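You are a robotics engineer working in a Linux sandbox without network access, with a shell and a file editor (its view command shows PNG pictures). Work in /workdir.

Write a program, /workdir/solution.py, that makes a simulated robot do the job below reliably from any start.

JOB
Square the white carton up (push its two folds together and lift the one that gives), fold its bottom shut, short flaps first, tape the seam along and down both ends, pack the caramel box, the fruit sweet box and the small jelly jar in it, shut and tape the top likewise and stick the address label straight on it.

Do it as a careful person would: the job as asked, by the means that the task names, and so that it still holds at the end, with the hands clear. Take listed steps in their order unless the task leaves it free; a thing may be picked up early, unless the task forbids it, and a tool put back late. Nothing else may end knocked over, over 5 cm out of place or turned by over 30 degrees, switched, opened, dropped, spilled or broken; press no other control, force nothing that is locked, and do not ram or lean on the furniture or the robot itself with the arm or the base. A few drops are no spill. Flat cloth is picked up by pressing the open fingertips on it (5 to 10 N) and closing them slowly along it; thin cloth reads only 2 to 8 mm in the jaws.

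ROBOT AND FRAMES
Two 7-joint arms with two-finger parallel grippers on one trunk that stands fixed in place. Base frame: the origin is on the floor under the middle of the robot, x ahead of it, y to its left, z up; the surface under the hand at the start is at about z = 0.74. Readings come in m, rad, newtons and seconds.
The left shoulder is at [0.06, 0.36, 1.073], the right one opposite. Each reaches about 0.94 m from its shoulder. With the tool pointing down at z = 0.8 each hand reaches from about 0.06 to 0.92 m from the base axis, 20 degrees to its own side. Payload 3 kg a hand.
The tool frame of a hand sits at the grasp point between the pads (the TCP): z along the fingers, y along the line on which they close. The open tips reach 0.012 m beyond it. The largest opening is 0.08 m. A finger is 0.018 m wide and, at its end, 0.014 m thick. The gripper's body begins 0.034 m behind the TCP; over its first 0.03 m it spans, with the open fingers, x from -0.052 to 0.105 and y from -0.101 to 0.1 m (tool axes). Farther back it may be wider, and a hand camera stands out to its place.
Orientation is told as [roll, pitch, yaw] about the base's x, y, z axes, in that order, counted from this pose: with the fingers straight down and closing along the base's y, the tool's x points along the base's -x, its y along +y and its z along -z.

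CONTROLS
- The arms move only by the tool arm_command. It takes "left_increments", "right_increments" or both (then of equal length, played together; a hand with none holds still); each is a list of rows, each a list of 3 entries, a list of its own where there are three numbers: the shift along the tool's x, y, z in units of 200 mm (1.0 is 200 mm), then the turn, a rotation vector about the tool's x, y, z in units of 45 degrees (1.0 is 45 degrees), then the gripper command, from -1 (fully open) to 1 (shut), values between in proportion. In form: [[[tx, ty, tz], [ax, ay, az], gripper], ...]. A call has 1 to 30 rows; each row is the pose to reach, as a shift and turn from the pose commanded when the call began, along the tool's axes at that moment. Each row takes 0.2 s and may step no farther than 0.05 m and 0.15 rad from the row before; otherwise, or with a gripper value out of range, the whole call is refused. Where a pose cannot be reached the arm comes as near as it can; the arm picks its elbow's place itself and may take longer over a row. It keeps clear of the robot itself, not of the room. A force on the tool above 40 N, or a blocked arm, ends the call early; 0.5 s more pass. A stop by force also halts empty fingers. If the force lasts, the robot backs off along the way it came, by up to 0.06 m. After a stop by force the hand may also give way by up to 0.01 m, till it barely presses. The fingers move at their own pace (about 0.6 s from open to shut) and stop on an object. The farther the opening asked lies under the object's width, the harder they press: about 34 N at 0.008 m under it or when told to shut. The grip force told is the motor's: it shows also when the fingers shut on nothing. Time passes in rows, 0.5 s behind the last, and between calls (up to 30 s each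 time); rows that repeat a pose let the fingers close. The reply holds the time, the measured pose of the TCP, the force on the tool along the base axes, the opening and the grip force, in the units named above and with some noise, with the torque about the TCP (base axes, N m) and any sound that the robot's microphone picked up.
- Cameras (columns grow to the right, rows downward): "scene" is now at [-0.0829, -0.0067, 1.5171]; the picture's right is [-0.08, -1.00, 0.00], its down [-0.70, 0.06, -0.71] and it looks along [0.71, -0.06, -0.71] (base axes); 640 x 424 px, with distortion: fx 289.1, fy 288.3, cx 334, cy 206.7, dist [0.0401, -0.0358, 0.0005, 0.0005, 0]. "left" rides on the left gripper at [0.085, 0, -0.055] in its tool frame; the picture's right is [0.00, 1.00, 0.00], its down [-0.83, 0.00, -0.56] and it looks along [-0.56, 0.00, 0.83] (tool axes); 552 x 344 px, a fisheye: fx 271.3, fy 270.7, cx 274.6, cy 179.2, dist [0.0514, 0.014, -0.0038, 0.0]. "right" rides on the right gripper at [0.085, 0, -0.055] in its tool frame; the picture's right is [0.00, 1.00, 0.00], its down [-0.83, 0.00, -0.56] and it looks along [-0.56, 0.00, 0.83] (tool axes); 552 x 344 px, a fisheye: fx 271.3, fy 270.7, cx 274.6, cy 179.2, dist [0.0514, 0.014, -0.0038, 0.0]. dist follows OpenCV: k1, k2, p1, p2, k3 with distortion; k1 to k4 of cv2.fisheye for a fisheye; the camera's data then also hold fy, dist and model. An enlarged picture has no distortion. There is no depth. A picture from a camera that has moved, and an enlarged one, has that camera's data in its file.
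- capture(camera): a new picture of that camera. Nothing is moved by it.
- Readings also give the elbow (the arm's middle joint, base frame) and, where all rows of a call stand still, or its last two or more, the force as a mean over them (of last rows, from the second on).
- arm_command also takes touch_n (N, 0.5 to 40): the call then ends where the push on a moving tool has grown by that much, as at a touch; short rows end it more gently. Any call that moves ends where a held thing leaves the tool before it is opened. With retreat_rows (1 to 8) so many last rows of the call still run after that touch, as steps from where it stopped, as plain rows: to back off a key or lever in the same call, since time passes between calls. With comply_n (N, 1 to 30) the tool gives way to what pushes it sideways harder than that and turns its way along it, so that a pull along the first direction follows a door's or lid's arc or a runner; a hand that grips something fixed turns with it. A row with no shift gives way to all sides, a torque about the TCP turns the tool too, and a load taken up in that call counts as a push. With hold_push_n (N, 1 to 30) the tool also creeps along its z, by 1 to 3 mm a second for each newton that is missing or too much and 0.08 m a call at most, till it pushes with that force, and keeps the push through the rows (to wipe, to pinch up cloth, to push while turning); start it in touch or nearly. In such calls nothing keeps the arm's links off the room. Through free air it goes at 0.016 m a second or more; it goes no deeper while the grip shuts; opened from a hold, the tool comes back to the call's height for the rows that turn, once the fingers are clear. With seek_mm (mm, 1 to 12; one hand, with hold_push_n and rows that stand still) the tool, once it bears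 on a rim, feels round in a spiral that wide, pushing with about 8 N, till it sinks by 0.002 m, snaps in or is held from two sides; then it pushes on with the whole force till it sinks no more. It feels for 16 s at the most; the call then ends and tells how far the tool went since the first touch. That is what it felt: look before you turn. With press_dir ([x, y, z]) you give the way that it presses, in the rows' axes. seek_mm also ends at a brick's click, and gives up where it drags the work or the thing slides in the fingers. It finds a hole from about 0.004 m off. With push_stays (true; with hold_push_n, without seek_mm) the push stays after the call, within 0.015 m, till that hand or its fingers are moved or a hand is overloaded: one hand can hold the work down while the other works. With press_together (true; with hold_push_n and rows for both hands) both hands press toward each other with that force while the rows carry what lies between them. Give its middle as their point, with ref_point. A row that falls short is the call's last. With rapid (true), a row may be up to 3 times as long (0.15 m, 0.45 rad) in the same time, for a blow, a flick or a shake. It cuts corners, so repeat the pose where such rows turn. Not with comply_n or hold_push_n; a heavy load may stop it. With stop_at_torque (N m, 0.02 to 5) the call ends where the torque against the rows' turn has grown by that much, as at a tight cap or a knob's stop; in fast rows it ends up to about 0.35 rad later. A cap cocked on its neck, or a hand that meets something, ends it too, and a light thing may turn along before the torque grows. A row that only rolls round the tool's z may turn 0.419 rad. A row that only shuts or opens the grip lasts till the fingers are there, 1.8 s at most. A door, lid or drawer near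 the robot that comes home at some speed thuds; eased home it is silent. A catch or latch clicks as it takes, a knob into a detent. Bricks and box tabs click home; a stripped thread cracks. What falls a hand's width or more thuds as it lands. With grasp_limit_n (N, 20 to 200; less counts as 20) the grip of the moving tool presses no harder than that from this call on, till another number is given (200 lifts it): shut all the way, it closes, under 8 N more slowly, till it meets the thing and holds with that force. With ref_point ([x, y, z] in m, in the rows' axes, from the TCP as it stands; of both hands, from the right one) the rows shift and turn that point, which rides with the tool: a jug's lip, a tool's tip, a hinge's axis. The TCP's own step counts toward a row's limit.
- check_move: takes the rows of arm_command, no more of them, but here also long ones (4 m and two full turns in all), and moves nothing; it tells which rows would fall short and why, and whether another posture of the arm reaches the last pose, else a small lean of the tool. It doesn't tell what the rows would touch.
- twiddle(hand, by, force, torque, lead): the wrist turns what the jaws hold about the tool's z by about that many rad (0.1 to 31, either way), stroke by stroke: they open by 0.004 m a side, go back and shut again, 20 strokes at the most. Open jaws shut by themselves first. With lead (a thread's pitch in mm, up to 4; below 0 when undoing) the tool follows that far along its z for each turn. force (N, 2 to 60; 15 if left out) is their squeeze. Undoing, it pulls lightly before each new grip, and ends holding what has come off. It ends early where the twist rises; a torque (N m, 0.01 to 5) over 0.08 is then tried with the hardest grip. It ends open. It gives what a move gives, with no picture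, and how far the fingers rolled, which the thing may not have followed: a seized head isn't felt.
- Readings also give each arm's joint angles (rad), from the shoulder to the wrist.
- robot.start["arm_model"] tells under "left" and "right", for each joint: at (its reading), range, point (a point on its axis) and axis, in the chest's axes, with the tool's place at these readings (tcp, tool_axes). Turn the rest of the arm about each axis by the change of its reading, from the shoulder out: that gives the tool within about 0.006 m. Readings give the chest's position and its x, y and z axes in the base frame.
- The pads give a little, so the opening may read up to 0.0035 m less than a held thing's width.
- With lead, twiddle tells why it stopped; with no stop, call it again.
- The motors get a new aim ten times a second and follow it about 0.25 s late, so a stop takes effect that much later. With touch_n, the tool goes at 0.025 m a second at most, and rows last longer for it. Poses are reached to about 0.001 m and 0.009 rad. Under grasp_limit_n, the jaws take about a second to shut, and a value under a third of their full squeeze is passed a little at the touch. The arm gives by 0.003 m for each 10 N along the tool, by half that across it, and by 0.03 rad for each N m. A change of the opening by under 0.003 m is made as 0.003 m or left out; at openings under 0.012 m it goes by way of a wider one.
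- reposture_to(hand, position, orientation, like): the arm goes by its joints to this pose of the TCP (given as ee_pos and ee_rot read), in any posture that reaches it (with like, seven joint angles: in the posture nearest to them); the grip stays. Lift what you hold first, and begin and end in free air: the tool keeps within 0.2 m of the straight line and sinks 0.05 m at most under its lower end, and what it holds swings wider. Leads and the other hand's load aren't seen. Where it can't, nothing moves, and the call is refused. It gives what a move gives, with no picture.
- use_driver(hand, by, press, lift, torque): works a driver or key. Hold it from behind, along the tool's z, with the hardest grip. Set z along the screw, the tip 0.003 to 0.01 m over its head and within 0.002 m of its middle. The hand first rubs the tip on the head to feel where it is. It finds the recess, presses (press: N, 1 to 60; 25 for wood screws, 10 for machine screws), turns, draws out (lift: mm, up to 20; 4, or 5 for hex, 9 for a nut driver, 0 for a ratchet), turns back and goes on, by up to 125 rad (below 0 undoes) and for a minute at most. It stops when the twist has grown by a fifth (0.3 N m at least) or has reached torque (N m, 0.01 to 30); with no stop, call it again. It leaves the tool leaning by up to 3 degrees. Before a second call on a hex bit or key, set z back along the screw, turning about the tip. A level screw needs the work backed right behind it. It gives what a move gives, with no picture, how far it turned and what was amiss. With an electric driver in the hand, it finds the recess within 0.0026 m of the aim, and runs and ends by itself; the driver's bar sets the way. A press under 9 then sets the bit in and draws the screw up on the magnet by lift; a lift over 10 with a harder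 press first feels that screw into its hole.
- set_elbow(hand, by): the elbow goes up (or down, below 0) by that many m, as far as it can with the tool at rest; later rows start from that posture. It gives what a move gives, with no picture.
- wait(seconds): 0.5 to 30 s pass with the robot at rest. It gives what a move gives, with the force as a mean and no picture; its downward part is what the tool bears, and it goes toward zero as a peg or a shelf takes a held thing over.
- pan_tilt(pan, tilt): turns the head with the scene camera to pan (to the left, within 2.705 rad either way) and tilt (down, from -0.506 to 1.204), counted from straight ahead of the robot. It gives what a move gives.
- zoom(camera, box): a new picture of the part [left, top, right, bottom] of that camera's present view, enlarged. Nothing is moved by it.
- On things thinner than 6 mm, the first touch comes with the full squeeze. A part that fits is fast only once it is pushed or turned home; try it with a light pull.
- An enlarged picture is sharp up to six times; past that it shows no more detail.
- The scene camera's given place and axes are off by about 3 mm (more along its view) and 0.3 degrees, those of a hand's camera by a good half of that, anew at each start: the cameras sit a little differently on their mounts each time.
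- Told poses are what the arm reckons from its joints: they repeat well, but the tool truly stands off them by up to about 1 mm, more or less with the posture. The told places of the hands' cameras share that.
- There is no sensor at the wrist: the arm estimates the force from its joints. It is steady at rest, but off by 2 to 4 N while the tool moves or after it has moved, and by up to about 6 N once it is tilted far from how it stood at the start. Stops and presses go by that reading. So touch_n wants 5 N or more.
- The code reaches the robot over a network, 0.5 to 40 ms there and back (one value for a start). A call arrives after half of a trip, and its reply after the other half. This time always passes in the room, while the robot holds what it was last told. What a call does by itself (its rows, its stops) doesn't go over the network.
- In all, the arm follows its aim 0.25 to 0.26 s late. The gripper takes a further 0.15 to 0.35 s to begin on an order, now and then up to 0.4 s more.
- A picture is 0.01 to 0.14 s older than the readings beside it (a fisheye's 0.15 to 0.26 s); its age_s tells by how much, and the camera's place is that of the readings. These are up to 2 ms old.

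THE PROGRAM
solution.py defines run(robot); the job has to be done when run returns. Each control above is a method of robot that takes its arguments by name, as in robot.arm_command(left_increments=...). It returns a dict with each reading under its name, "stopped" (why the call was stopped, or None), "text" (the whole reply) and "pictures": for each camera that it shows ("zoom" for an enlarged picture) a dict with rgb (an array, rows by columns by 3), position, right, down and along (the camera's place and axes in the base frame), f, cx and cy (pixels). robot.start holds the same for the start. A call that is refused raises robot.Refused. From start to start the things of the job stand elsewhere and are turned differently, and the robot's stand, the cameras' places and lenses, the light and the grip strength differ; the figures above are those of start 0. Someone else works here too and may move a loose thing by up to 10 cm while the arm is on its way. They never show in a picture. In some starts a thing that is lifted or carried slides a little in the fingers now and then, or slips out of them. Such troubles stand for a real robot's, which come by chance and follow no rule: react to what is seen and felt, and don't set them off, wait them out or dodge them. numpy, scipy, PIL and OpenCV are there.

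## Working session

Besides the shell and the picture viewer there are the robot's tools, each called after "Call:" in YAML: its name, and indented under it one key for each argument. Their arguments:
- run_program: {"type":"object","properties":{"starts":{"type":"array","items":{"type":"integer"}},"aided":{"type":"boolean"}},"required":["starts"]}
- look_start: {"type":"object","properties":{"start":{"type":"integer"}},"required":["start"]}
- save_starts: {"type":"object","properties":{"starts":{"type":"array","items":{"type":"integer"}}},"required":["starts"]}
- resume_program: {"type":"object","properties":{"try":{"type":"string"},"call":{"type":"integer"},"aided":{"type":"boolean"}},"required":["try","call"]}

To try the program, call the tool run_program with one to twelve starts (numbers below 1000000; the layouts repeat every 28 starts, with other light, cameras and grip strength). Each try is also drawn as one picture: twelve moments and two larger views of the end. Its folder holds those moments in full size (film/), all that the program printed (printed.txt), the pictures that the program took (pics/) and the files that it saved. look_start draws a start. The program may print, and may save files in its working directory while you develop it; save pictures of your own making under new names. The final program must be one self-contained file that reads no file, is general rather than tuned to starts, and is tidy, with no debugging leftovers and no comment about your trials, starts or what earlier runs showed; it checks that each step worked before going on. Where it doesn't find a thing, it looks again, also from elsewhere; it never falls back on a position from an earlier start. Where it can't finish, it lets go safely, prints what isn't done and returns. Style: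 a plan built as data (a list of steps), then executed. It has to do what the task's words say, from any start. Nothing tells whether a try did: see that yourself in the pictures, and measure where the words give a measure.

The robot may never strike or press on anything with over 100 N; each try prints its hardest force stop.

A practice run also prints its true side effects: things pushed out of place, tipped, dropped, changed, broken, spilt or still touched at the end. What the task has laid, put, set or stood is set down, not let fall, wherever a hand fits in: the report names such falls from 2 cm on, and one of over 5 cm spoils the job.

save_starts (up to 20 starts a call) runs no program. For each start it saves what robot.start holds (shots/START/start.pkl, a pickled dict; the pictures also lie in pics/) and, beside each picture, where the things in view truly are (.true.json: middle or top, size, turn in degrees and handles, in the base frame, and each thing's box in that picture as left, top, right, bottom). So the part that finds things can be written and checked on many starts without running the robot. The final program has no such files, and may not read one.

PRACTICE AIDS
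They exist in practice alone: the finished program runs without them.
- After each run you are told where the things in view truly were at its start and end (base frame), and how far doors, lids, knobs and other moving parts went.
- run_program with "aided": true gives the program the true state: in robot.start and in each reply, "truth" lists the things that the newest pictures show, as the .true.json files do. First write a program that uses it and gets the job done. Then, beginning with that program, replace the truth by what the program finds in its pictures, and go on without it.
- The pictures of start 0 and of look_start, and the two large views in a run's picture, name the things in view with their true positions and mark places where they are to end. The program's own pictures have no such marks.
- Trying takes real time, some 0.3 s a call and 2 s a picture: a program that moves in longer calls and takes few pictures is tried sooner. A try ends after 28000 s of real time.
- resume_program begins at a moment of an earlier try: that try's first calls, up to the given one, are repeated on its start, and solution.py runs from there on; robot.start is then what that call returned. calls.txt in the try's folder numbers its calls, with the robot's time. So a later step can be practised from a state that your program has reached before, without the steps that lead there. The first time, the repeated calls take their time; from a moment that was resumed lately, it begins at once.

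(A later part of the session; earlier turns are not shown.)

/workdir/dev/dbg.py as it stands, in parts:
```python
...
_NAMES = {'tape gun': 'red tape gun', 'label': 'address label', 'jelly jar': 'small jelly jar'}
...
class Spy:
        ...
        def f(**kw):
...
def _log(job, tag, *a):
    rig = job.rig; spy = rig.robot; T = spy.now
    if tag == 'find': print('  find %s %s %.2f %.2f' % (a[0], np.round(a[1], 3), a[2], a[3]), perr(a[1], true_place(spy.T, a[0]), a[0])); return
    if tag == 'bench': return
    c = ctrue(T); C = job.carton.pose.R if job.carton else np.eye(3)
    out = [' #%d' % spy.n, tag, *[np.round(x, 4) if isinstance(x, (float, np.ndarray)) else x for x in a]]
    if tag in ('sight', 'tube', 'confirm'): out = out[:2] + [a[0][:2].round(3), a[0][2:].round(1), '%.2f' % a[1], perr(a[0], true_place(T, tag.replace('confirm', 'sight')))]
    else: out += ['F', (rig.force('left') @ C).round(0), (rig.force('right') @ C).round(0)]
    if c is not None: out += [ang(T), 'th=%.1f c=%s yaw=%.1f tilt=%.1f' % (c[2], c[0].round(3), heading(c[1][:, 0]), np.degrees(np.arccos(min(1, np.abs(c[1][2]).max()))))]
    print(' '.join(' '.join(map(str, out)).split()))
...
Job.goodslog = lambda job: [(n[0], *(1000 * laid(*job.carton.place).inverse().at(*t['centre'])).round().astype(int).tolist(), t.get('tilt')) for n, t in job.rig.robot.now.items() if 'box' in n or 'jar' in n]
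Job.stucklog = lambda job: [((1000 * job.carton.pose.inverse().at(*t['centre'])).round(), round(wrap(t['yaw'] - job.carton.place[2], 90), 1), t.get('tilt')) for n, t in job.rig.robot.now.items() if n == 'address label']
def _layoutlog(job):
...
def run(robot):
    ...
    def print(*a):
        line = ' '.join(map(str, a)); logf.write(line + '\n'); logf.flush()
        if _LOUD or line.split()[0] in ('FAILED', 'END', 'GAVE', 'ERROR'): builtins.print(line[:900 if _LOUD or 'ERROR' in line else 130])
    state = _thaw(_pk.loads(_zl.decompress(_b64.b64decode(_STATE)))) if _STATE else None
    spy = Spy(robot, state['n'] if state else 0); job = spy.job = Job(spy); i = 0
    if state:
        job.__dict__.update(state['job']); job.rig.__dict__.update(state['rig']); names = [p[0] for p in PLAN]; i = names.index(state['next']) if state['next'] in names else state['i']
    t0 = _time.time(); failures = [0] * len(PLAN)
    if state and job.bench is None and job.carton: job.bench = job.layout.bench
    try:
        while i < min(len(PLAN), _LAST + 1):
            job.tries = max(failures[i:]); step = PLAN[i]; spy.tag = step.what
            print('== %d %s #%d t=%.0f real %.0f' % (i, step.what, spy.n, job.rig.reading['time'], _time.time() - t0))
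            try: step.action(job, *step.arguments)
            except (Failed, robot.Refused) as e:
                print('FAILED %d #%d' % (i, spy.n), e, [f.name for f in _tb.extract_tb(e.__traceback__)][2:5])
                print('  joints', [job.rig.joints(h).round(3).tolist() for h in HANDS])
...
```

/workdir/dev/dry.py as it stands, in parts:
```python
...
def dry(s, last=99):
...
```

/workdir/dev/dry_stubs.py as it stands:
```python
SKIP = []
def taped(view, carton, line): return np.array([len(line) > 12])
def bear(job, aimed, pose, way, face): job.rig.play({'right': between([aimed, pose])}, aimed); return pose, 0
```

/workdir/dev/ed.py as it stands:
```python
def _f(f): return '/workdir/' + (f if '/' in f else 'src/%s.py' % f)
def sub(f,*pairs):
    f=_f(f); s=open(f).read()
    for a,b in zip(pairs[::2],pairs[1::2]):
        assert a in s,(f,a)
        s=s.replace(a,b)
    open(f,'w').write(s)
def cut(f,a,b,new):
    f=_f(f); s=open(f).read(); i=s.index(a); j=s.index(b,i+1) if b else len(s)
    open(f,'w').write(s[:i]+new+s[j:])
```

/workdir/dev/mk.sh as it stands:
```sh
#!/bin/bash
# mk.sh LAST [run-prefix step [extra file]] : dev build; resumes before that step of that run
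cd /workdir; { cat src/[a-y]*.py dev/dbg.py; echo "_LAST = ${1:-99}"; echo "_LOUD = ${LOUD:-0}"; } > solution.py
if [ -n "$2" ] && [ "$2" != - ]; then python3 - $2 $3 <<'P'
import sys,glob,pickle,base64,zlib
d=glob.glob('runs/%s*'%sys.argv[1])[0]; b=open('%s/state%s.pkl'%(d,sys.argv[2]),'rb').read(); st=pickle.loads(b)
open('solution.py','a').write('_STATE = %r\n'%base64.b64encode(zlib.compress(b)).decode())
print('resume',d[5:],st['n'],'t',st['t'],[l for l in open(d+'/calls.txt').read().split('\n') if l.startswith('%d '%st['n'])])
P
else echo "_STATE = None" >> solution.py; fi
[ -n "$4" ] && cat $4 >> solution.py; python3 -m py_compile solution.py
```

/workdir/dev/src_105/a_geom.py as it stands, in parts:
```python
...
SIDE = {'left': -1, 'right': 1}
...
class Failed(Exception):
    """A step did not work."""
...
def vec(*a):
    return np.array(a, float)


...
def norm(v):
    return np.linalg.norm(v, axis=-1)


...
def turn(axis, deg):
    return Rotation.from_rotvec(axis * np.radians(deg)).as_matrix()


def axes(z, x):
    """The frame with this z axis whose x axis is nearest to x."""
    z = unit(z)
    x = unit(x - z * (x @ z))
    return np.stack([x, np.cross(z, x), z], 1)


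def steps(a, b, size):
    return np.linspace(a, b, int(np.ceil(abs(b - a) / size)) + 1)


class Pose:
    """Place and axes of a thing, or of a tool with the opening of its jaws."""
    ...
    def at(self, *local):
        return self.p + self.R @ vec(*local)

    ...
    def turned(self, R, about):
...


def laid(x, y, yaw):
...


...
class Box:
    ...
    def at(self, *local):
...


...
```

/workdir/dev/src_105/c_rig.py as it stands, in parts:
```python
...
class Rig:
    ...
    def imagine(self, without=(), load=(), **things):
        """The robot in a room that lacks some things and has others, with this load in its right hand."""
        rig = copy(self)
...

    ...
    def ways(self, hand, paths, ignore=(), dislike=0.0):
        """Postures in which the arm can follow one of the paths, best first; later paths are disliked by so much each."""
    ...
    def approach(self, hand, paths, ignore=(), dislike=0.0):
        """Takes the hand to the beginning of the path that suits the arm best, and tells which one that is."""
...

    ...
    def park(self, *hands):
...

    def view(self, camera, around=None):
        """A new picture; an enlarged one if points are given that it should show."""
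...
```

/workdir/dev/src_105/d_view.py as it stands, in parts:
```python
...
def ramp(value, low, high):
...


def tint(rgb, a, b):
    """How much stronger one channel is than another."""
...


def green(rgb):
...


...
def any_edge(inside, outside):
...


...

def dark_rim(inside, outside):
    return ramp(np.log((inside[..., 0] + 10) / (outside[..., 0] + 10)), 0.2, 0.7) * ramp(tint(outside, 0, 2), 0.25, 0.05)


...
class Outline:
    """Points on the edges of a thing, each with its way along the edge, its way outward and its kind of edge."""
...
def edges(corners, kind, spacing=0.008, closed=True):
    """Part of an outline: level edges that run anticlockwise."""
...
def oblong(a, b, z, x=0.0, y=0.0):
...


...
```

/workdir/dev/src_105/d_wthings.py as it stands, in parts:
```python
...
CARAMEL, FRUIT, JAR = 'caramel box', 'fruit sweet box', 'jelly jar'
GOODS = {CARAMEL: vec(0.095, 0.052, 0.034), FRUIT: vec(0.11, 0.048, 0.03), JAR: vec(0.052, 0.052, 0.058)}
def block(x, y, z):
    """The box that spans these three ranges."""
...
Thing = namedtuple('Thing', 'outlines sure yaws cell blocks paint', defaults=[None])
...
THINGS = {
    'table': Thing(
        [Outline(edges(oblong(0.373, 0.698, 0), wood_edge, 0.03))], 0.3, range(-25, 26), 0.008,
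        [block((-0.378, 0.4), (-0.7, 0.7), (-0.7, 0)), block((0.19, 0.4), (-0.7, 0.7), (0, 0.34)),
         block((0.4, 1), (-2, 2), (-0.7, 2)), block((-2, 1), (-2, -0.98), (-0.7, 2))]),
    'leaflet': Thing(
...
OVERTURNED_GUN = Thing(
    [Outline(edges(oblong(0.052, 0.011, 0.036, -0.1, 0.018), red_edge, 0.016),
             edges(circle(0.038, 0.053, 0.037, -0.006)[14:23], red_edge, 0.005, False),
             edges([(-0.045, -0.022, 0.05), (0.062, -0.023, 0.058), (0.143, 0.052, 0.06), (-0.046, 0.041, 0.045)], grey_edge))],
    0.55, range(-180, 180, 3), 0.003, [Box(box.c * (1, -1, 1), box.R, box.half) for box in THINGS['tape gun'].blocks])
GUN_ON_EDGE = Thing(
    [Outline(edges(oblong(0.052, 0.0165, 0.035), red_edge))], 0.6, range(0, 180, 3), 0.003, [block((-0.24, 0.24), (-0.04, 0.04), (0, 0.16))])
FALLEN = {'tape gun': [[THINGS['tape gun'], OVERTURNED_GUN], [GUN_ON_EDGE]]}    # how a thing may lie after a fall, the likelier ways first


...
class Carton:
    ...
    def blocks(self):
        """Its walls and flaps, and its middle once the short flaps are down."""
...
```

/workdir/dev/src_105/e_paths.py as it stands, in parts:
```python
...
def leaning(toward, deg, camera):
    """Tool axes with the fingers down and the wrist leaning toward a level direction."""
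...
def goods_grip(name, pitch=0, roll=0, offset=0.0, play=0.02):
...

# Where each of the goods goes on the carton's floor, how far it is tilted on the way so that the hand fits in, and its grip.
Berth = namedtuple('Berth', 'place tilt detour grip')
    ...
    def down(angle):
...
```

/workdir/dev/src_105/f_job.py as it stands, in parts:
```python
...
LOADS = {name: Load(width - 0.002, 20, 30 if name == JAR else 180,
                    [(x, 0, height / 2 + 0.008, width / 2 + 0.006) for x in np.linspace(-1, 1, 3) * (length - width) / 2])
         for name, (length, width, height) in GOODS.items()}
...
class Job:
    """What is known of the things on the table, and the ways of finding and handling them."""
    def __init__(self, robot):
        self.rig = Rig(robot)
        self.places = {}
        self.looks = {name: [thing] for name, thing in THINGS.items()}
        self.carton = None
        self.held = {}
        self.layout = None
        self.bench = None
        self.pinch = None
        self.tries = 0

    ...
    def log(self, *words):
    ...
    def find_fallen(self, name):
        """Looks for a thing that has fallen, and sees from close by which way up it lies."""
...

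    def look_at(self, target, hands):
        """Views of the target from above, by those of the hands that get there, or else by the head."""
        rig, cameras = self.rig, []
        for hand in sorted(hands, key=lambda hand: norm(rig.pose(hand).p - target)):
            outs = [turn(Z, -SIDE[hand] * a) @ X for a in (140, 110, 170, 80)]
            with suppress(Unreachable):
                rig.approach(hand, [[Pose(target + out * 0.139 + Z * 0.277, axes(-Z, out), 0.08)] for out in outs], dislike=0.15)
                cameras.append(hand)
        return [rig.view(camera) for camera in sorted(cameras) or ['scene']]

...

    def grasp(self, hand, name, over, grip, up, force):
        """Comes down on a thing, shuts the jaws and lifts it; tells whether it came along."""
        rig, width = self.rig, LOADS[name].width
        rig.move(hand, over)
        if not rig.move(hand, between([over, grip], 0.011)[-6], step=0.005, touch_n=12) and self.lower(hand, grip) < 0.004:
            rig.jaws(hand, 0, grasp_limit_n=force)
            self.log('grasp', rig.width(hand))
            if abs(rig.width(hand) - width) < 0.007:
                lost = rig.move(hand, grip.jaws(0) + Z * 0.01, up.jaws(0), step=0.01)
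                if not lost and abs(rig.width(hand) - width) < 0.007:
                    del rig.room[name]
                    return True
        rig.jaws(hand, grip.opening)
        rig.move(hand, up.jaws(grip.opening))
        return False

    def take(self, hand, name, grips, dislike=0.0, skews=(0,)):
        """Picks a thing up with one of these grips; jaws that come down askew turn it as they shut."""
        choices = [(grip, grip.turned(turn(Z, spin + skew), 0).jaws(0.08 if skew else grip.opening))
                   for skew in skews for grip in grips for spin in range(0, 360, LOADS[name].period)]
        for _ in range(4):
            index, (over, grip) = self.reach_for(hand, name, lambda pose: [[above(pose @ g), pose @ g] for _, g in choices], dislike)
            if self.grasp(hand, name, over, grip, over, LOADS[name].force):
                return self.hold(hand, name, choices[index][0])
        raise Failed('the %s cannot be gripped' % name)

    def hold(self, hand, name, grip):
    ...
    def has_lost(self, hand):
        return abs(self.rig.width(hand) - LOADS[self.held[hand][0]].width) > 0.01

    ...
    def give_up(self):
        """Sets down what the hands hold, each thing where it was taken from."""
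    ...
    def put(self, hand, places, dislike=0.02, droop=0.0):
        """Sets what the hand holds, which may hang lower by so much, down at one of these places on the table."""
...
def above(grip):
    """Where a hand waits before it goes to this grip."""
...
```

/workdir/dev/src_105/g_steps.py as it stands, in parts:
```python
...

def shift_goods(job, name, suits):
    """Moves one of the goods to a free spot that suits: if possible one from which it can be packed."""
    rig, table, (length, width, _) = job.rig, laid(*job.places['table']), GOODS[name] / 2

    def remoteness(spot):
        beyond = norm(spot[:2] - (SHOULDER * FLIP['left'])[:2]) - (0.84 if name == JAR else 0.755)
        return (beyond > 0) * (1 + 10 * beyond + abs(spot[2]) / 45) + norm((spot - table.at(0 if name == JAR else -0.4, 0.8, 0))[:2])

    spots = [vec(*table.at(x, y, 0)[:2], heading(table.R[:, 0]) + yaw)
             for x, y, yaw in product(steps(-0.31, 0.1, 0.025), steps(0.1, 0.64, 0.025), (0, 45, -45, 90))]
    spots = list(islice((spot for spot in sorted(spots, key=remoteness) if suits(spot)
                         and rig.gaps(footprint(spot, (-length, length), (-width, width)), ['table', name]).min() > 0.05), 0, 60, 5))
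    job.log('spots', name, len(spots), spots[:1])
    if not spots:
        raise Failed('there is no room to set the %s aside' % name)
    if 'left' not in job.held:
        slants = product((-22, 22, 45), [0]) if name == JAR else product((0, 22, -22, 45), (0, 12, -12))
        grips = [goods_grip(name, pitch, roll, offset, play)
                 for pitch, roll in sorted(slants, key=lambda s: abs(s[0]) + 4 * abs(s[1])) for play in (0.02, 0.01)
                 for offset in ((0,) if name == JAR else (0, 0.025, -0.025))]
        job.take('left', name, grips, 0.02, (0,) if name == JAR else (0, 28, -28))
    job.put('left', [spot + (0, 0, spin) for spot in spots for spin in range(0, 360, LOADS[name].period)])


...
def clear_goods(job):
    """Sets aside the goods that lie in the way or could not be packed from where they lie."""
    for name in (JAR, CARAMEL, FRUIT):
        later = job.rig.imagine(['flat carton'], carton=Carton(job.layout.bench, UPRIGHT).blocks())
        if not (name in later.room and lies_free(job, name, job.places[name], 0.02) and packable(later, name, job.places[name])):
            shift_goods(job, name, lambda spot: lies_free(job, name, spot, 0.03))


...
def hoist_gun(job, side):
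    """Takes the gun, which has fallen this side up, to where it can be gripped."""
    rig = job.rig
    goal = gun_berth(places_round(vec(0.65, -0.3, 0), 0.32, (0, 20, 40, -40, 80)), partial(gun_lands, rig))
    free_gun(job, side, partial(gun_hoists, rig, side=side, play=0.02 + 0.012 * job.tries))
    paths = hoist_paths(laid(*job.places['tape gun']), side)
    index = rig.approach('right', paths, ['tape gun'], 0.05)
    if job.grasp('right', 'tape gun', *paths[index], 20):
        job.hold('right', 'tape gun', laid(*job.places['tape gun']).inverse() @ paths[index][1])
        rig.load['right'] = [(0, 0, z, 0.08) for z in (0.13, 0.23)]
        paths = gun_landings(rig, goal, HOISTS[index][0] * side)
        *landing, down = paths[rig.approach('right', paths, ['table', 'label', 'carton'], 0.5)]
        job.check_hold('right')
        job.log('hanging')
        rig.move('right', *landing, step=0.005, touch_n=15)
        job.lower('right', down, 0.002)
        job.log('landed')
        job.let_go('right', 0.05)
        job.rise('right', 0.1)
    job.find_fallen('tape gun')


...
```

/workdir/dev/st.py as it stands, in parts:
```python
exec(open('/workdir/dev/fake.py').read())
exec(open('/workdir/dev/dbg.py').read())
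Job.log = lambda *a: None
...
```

```bash
cd /workdir && export OMP_NUM_THREADS=1 && python3 - <<'E'
exec(open('/workdir/dev/ed.py').read())
sub('f_job',"""        self.held = {}
""","""        self.held = {}
        self.gripped = {}
""",
"""    def grasp(self, hand, name, over, grip, up, force):""","""    def grasp(self, hand, name, over, grip, up, **unusual):""",
"""        rig, width = self.rig, LOADS[name].width
""","""        rig, (width, force, _, _) = self.rig, LOADS[name]._replace(**unusual)
""",
"""                    del rig.room[name]
                    return True""","""                    del rig.room[name]
                    self.gripped[hand] = width
                    return True""",
"over, grip, over, LOADS[name].force)","over, grip, over)",
"LOADS[self.held[hand][0]].width) > 0.01","self.gripped[hand]) > 0.01",
"""    def look_at(self, target, hands):
        \"\"\"Views of the target from above, by""","""    def look_at(self, target, hands, plumb=False):
        \"\"\"Views of the target from above, aslant or plumb, by""",
"""            outs = [turn(Z, -SIDE[hand] * a) @ X for a in (140, 110, 170, 80)]
            with suppress(Unreachable):
                rig.approach(hand, [[Pose(target + out * 0.139 + Z * 0.277, axes(-Z, out), 0.08)] for out in outs], dislike=0.15)
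""","""            eye = Pose((0.04, 0, 0.18), leaning(X, 34, -X), 0.08) if plumb else Pose((0.139, 0, 0.277), axes(-Z, X), 0.08)
            with suppress(Unreachable):
                rig.approach(hand, [[Pose(target, turn(Z, -SIDE[hand] * a)) @ eye] for a in (140, 110, 170, 80)], dislike=0.15)
""")
sub('g_steps',"*paths[index], 20):","*paths[index], force=20):",
'''def shift_goods(job, name, suits):''','''def free_spots(job, name):
    """Spots on the table, turned in any way, round which there is room for the left hand; the handiest first."""
    table = laid(*job.places['table'])
    points = np.array([table.at(x, y, 0.01) for x, y in product(steps(-0.28, 0.08, 0.04), steps(-0.4, 0.6, 0.04))])
    gaps = job.rig.gaps(points, ['table', name])
    order = np.argsort(norm(points[:, :2] - (0.55, 0.4)) - 4 * np.minimum(gaps, 0.14))
    return [vec(*points[i, :2], yaw) for i in order if gaps[i] > 0.08 for yaw in range(0, 360, 45)]


def right_goods(job, name):
    """Turns one of the goods that has fallen over upright again: by quarter turns, or else first to where it can be turned."""
    rig, upright, last = job.rig, THINGS[name], TIPPED[name][0]

    def turnable(place):
        grip = laid(*place) @ quarter_turn(job.looks[name][0])[0]
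        return job.looks[name][0] is upright or rig.imagine().ways('left', [[above(grip), grip, grip + 0.02 * X]], ['arm', name])

    for _ in range(8):
        look = job.looks[name][0]
        if look is upright:
            return
        if 'left' not in job.held:
            moves = [(*quarter_turn(look), upright if look is last else last), *((grip, grip, look) for grip in level_grips(look))]
            paths = [[above(at), at, above(at)] for grip, _, _ in moves for at in [laid(*job.places[name]) @ grip]]
            rig.park('right')
            index = rig.approach('left', paths, [name], 1)
            if not job.grasp('left', name, *paths[index], width=2 * look.blocks[0].half[1] - 0.002):
                job.find_fallen(name)
                continue
            _, grip, job.looks[name][0] = moves[index]
            job.hold('left', name, grip)
        job.put('left', list(islice(filter(turnable, free_spots(job, name)), 24)))
        job.log('turned', job.places[name], job.tiplog(name))
        if job.looks[name][0] is upright:
            job.find_fallen(name)
    raise Failed('the %s cannot be stood upright again' % name)


def shift_goods(job, name, suits):''',
"""    for name in (JAR, CARAMEL, FRUIT):
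        later""","""    for name in (JAR, CARAMEL, FRUIT):
        right_goods(job, name)
        later""",
"""    rig = job.rig
    if 'left' not in job.held:
        if not packable""","""    rig = job.rig
    right_goods(job, name)
    if 'left' not in job.held:
        if not packable""")
sub('e_paths','''# Where each of the goods goes on''','''def quarter_turn(look):
    """The grip on a thing that lies tipped over, before and after the turn that brings its far end uppermost."""
    length, width, height = 2 * look.blocks[0].half
    slant = (50, -X) if length > height else (40, X)
    grip = Pose((length / 2 - 0.011, 0, height / 2 if height == width else height - 0.011), leaning(X, *slant), width + 0.027)
    return grip, Pose(0 * Z, turn(Z, 90 * (width < height < length))) @ Pose((height / 2, 0, length / 2), turn(Y, -90)) @ grip


def level_grips(look):
    """Grips on the middle of a thing that lies tipped over."""
    _, width, height = 2 * look.blocks[0].half
    return [Pose(Z * (height - min(0.02, width / 2.6, height / 2.6)), leaning(X, lean, camera * X), width + play)
            for play in (0.025, 0.012) for lean in (0, 25, -25) for camera in (1, -1)]


# Where each of the goods goes on''')
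sub('d_view','''def dark_rim(''','''def ochre_edge(inside, outside):
    return any_edge(inside, outside) * ramp(tint(inside, 1, 2) - tint(inside, 0, 1), 0.1, 0.3) * (1 - green(inside))


def green_edge(inside, outside):
    return any_edge(inside, outside) * ramp(tint(inside, 1, 0), 0, 0.1)


def dark_rim(''')
sub('d_wthings',"""FALLEN = {'tape gun': [[THINGS['tape gun'], OVERTURNED_GUN], [GUN_ON_EDGE]]}    # how a thing may lie after a fall, the likelier ways first
""","""

def tipped_box(name, kind):
    \"\"\"One of the boxes on its end, on its side and upside down.\"\"\"
    return [Thing([Outline(edges(oblong(a, b, 2 * c), kind))], 0.6, range(0, 180, 5), 0.003, [block((-a, a), (-b, b), (0, 2 * c))], THINGS[name].paint)
            for a, b, c in GOODS[name][[(2, 1, 0), (0, 2, 1), (0, 1, 2)], ] / 2]


TIPPED = {CARAMEL: tipped_box(CARAMEL, ochre_edge), FRUIT: tipped_box(FRUIT, green_edge),
          JAR: [Thing([Outline(edges(oblong(0.016, 0.023, 0.03, -0.011), ochre_edge))], 0.6, range(0, 360, 6), 0.003,
                      [block((-0.029, 0.029), (-0.026, 0.026), (0, 0.052))], ochre)]}

# How a thing may lie after a fall, the likelier ways first.
FALLEN = {'tape gun': [[THINGS['tape gun'], OVERTURNED_GUN], [GUN_ON_EDGE]], **{name: [[THINGS[name]], TIPPED[name]] for name in GOODS}}
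""")
sub('dev/dbg.py',"Job.stucklog =","Job.tiplog = lambda job, n: job.rig.robot.now.get(_NAMES.get(n, n), {}) and {k: v for k, v in job.rig.robot.now[_NAMES.get(n, n)].items() if k in ('centre', 'yaw', 'tilt')}\nJob.stucklog =",
"    if state and job.bench is None","    if state: job.gripped = {h: LOADS[n].width for h, (n, _) in job.held.items()}\n    if state and job.bench is None")
E
cat > /tmp/x2.py <<'E'
def tip(job, name, target, g):
    """dev: bring an upright thing into tipped look number target at a random spot"""
    rig = job.rig; T = TIPPED[name]
    seq = [T[0]] + ([T[target]] if target else [])
    for k, look in enumerate(seq):
        after, before = quarter_turn(look)
        if k == 0: job.take('left', name, [before])
        else:
            paths = [[above(at), at, above(at)] for s in (0, 180) for at in [laid(*(job.places[name] + Z * s)) @ before]]
            i = rig.approach('left', paths, [name])
            assert job.grasp('left', name, *paths[i], width=2 * look.blocks[0].half[1] - 0.002)
        job.looks[name] = [look]; job.hold('left', name, after)
        spots = free_spots(job, name)[:8 * 12]; spots = [spots[i] + Z * g.uniform(-22, 22) for i in g.permutation(len(spots))]
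        if k + 1 < len(seq):
            nxt = quarter_turn(seq[k + 1])[1]
            spots = list(islice((s for s in spots if rig.imagine().ways('left', [[above(laid(*s) @ nxt), laid(*s) @ nxt]], [name])), 8))
        job.put('left', spots[:20], 0.5)
        job.log('tipped', name, k, job.places[name], job.tiplog(name))
def shots(job, name, target):
    rig = job.rig; spy = rig.robot; table = laid(*job.places['table']); p = laid(*job.places[name]).p
    def tag(k): spy.tag = ('tip', k, name, target, job.places[name].tolist())
    tag('plumb'); job.look_at(p, ['left'], True); job.look_at(p + vec(0.03, -0.025, 0), ['left'], True)
    tag('slant'); job.look_at(p + vec(-0.02, 0.04, 0), ['left'])
    rig.park('left'); tag('scene'); rig.view('scene'); rig.view('scene', [table.at(*q) for q in oblong(0.33, 0.45, 0, -0.07, 0.25)]); spy.tag = 'x'
def extra(job):
    g = np.random.default_rng(int(1e4 * job.places['table'][0]))
    for name in (JAR, CARAMEL, FRUIT):
        target = 0 if name == JAR else int(g.choice([0, 1, 1, 2, 2]))
        try:
            shots(job, name, -1)
            tip(job, name, target, g); shots(job, name, target)
        except (Failed, AssertionError) as e:
            print('FAILED', name, repr(e)); job.give_up()
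E
cat > /tmp/t4.py <<'E'
exec(open('/workdir/dev/dry.py').read().split("if __name__")[0])
exec(open('/tmp/x2.py').read())
Job.tiplog=lambda *a:''
_g=Job.grasp
def grasp(job,hand,name,*a,**k):
    old=LOADS[name]; LOADS[name]=old._replace(**k)
    try: return _g(job,hand,name,*a,**k)
    finally: LOADS[name]=old
Job.grasp=grasp
Job.find_fallen=lambda j,n:None
for s in map(int,sys.argv[1:]):
    job=dry(s,0); job.log=lambda *a: a[0] in('tipped','turned') and print(*a); t=time.time(); extra(job)
    for n in GOODS: print(n); right_goods(job,n)
    print(job.rig.robot.out,job.rig.robot.n,time.time()-t)
E
python3 /tmp/t4.py 14 18
```

```text
14 #4 2rad 0deg 0s
tipped jelly jar 0 [  0.5903   0.5563 308.2722] 
FAILED caramel box Unreachable('the left arm finds no way there')
tipped fruit sweet box 0 [ 0.6137  0.3931 64.34  ] 
tipped fruit sweet box 1 [ 0.5698  0.3574 -4.6131] 
caramel box
fruit sweet box
turned [  0.5739   0.3972 225.    ] 
turned [  0.5739   0.3972 180.    ] 
jelly jar
turned [ 0.5903  0.5563 45.    ] 
[] 142 9.734522581100464
18 #4 2rad 0deg 0s
tipped jelly jar 0 [ 0.7132  0.5447 93.8332] 
FAILED caramel box Unreachable('the left arm finds no way there')
FAILED fruit sweet box Unreachable('the left arm finds no way there')
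caramel box
fruit sweet box
turned [ 0.8636  0.4479 45.    ] 
jelly jar
turned [ 0.7132  0.5447 45.    ] 
[] 110 4.216550827026367
```

```bash
cd /workdir && export OMP_NUM_THREADS=1 && python3 - <<'E'
s=open('/tmp/x2.py').read()
s=s.replace("        if k == 0: job.take('left', name, [before])\n","""        if k == 0:
            try: job.take('left', name, [before])
            except Unreachable:
                job.take('left', name, [goods_grip(name, p, 0, 0, pl) for p in (0, 22, -22, 45) for pl in (0.02, 0.01)], 0.02)
                job.put('left', list(islice((s for s in free_spots(job, name) if rig.imagine().ways('left', [[above(laid(*s) @ before), laid(*s) @ before]], [name])), 8)))
                job.take('left', name, [before])
""").replace("repr(e))","repr(e), [f.name for f in _tb.extract_tb(e.__traceback__)][1:5])")
open('/tmp/x2.py','w').write(s)
E
python3 /tmp/t4.py 14 18 3
```

```text
14 #4 2rad 0deg 0s
tipped jelly jar 0 [  0.5903   0.5563 308.2722] 
tipped caramel box 0 [  0.8086   0.3328 211.3015] 
tipped caramel box 1 [  0.8606   0.4481 190.6601] 
tipped fruit sweet box 0 [  0.6851   0.3053 300.693 ] 
tipped fruit sweet box 1 [  0.6494   0.3492 277.0555] 
caramel box
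turned [  0.7852   0.4961 270.    ] 
turned [ 0.7852  0.4961 90.    ] 
fruit sweet box
turned [  0.5698   0.3574 225.    ] 
turned [ 0.5698  0.3574 90.    ] 
jelly jar
turned [ 0.5903  0.5563 90.    ] 
[] 236 16.112317085266113
18 #4 2rad 0deg 0s
tipped jelly jar 0 [ 0.7132  0.5447 93.8332] 
tipped caramel box 0 [  0.74     0.4211 259.8084] 
tipped caramel box 1 [  0.8809   0.607  220.4568] 
tipped fruit sweet box 0 [  0.74     0.4211 159.0726] 
tipped fruit sweet box 1 [  0.6959   0.3856 291.3227] 
caramel box
turned [  0.8593   0.4081 225.    ] 
turned [  0.8593   0.4081 315.    ] 
fruit sweet box
turned [  0.6959   0.3856 180.    ] 
turned [ 0.6959  0.3856 45.    ] 
jelly jar
turned [ 0.7175  0.5845 45.    ] 
[] 252 14.88373064994812
3 #4 2rad 0deg 0s
tipped jelly jar 0 [  0.5086   0.6532 262.287 ] 
tipped caramel box 0 [  0.454    0.4828 -12.5706] 
tipped fruit sweet box 0 [  0.6578   0.4739 148.4555] 
caramel box
turned [ 0.4997  0.4494 90.    ] 
fruit sweet box
turned [ 0.6578  0.4739 90.    ] 
jelly jar
turned [ 0.5086  0.6532 90.    ] 
[] 150 7.059367656707764
```

```bash
cd /workdir && cat >> /tmp/x2.py <<'E'
    for name in (FRUIT, CARAMEL, JAR):
        try: right_goods(job, name)
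        except Failed as e:
            print('FAILED right', name, repr(e), [f.name for f in _tb.extract_tb(e.__traceback__)][1:5]); job.give_up()
E
cp /tmp/x2.py dev/x_tip.py; cp /tmp/t4.py dev/t_tip.py; dev/mk.sh 0 - 0 /tmp/x2.py; tail -3 solution.py
```

```text
        try: right_goods(job, name)
        except Failed as e:
            print('FAILED right', name, repr(e), [f.name for f in _tb.extract_tb(e.__traceback__)][1:5]); job.give_up()
```

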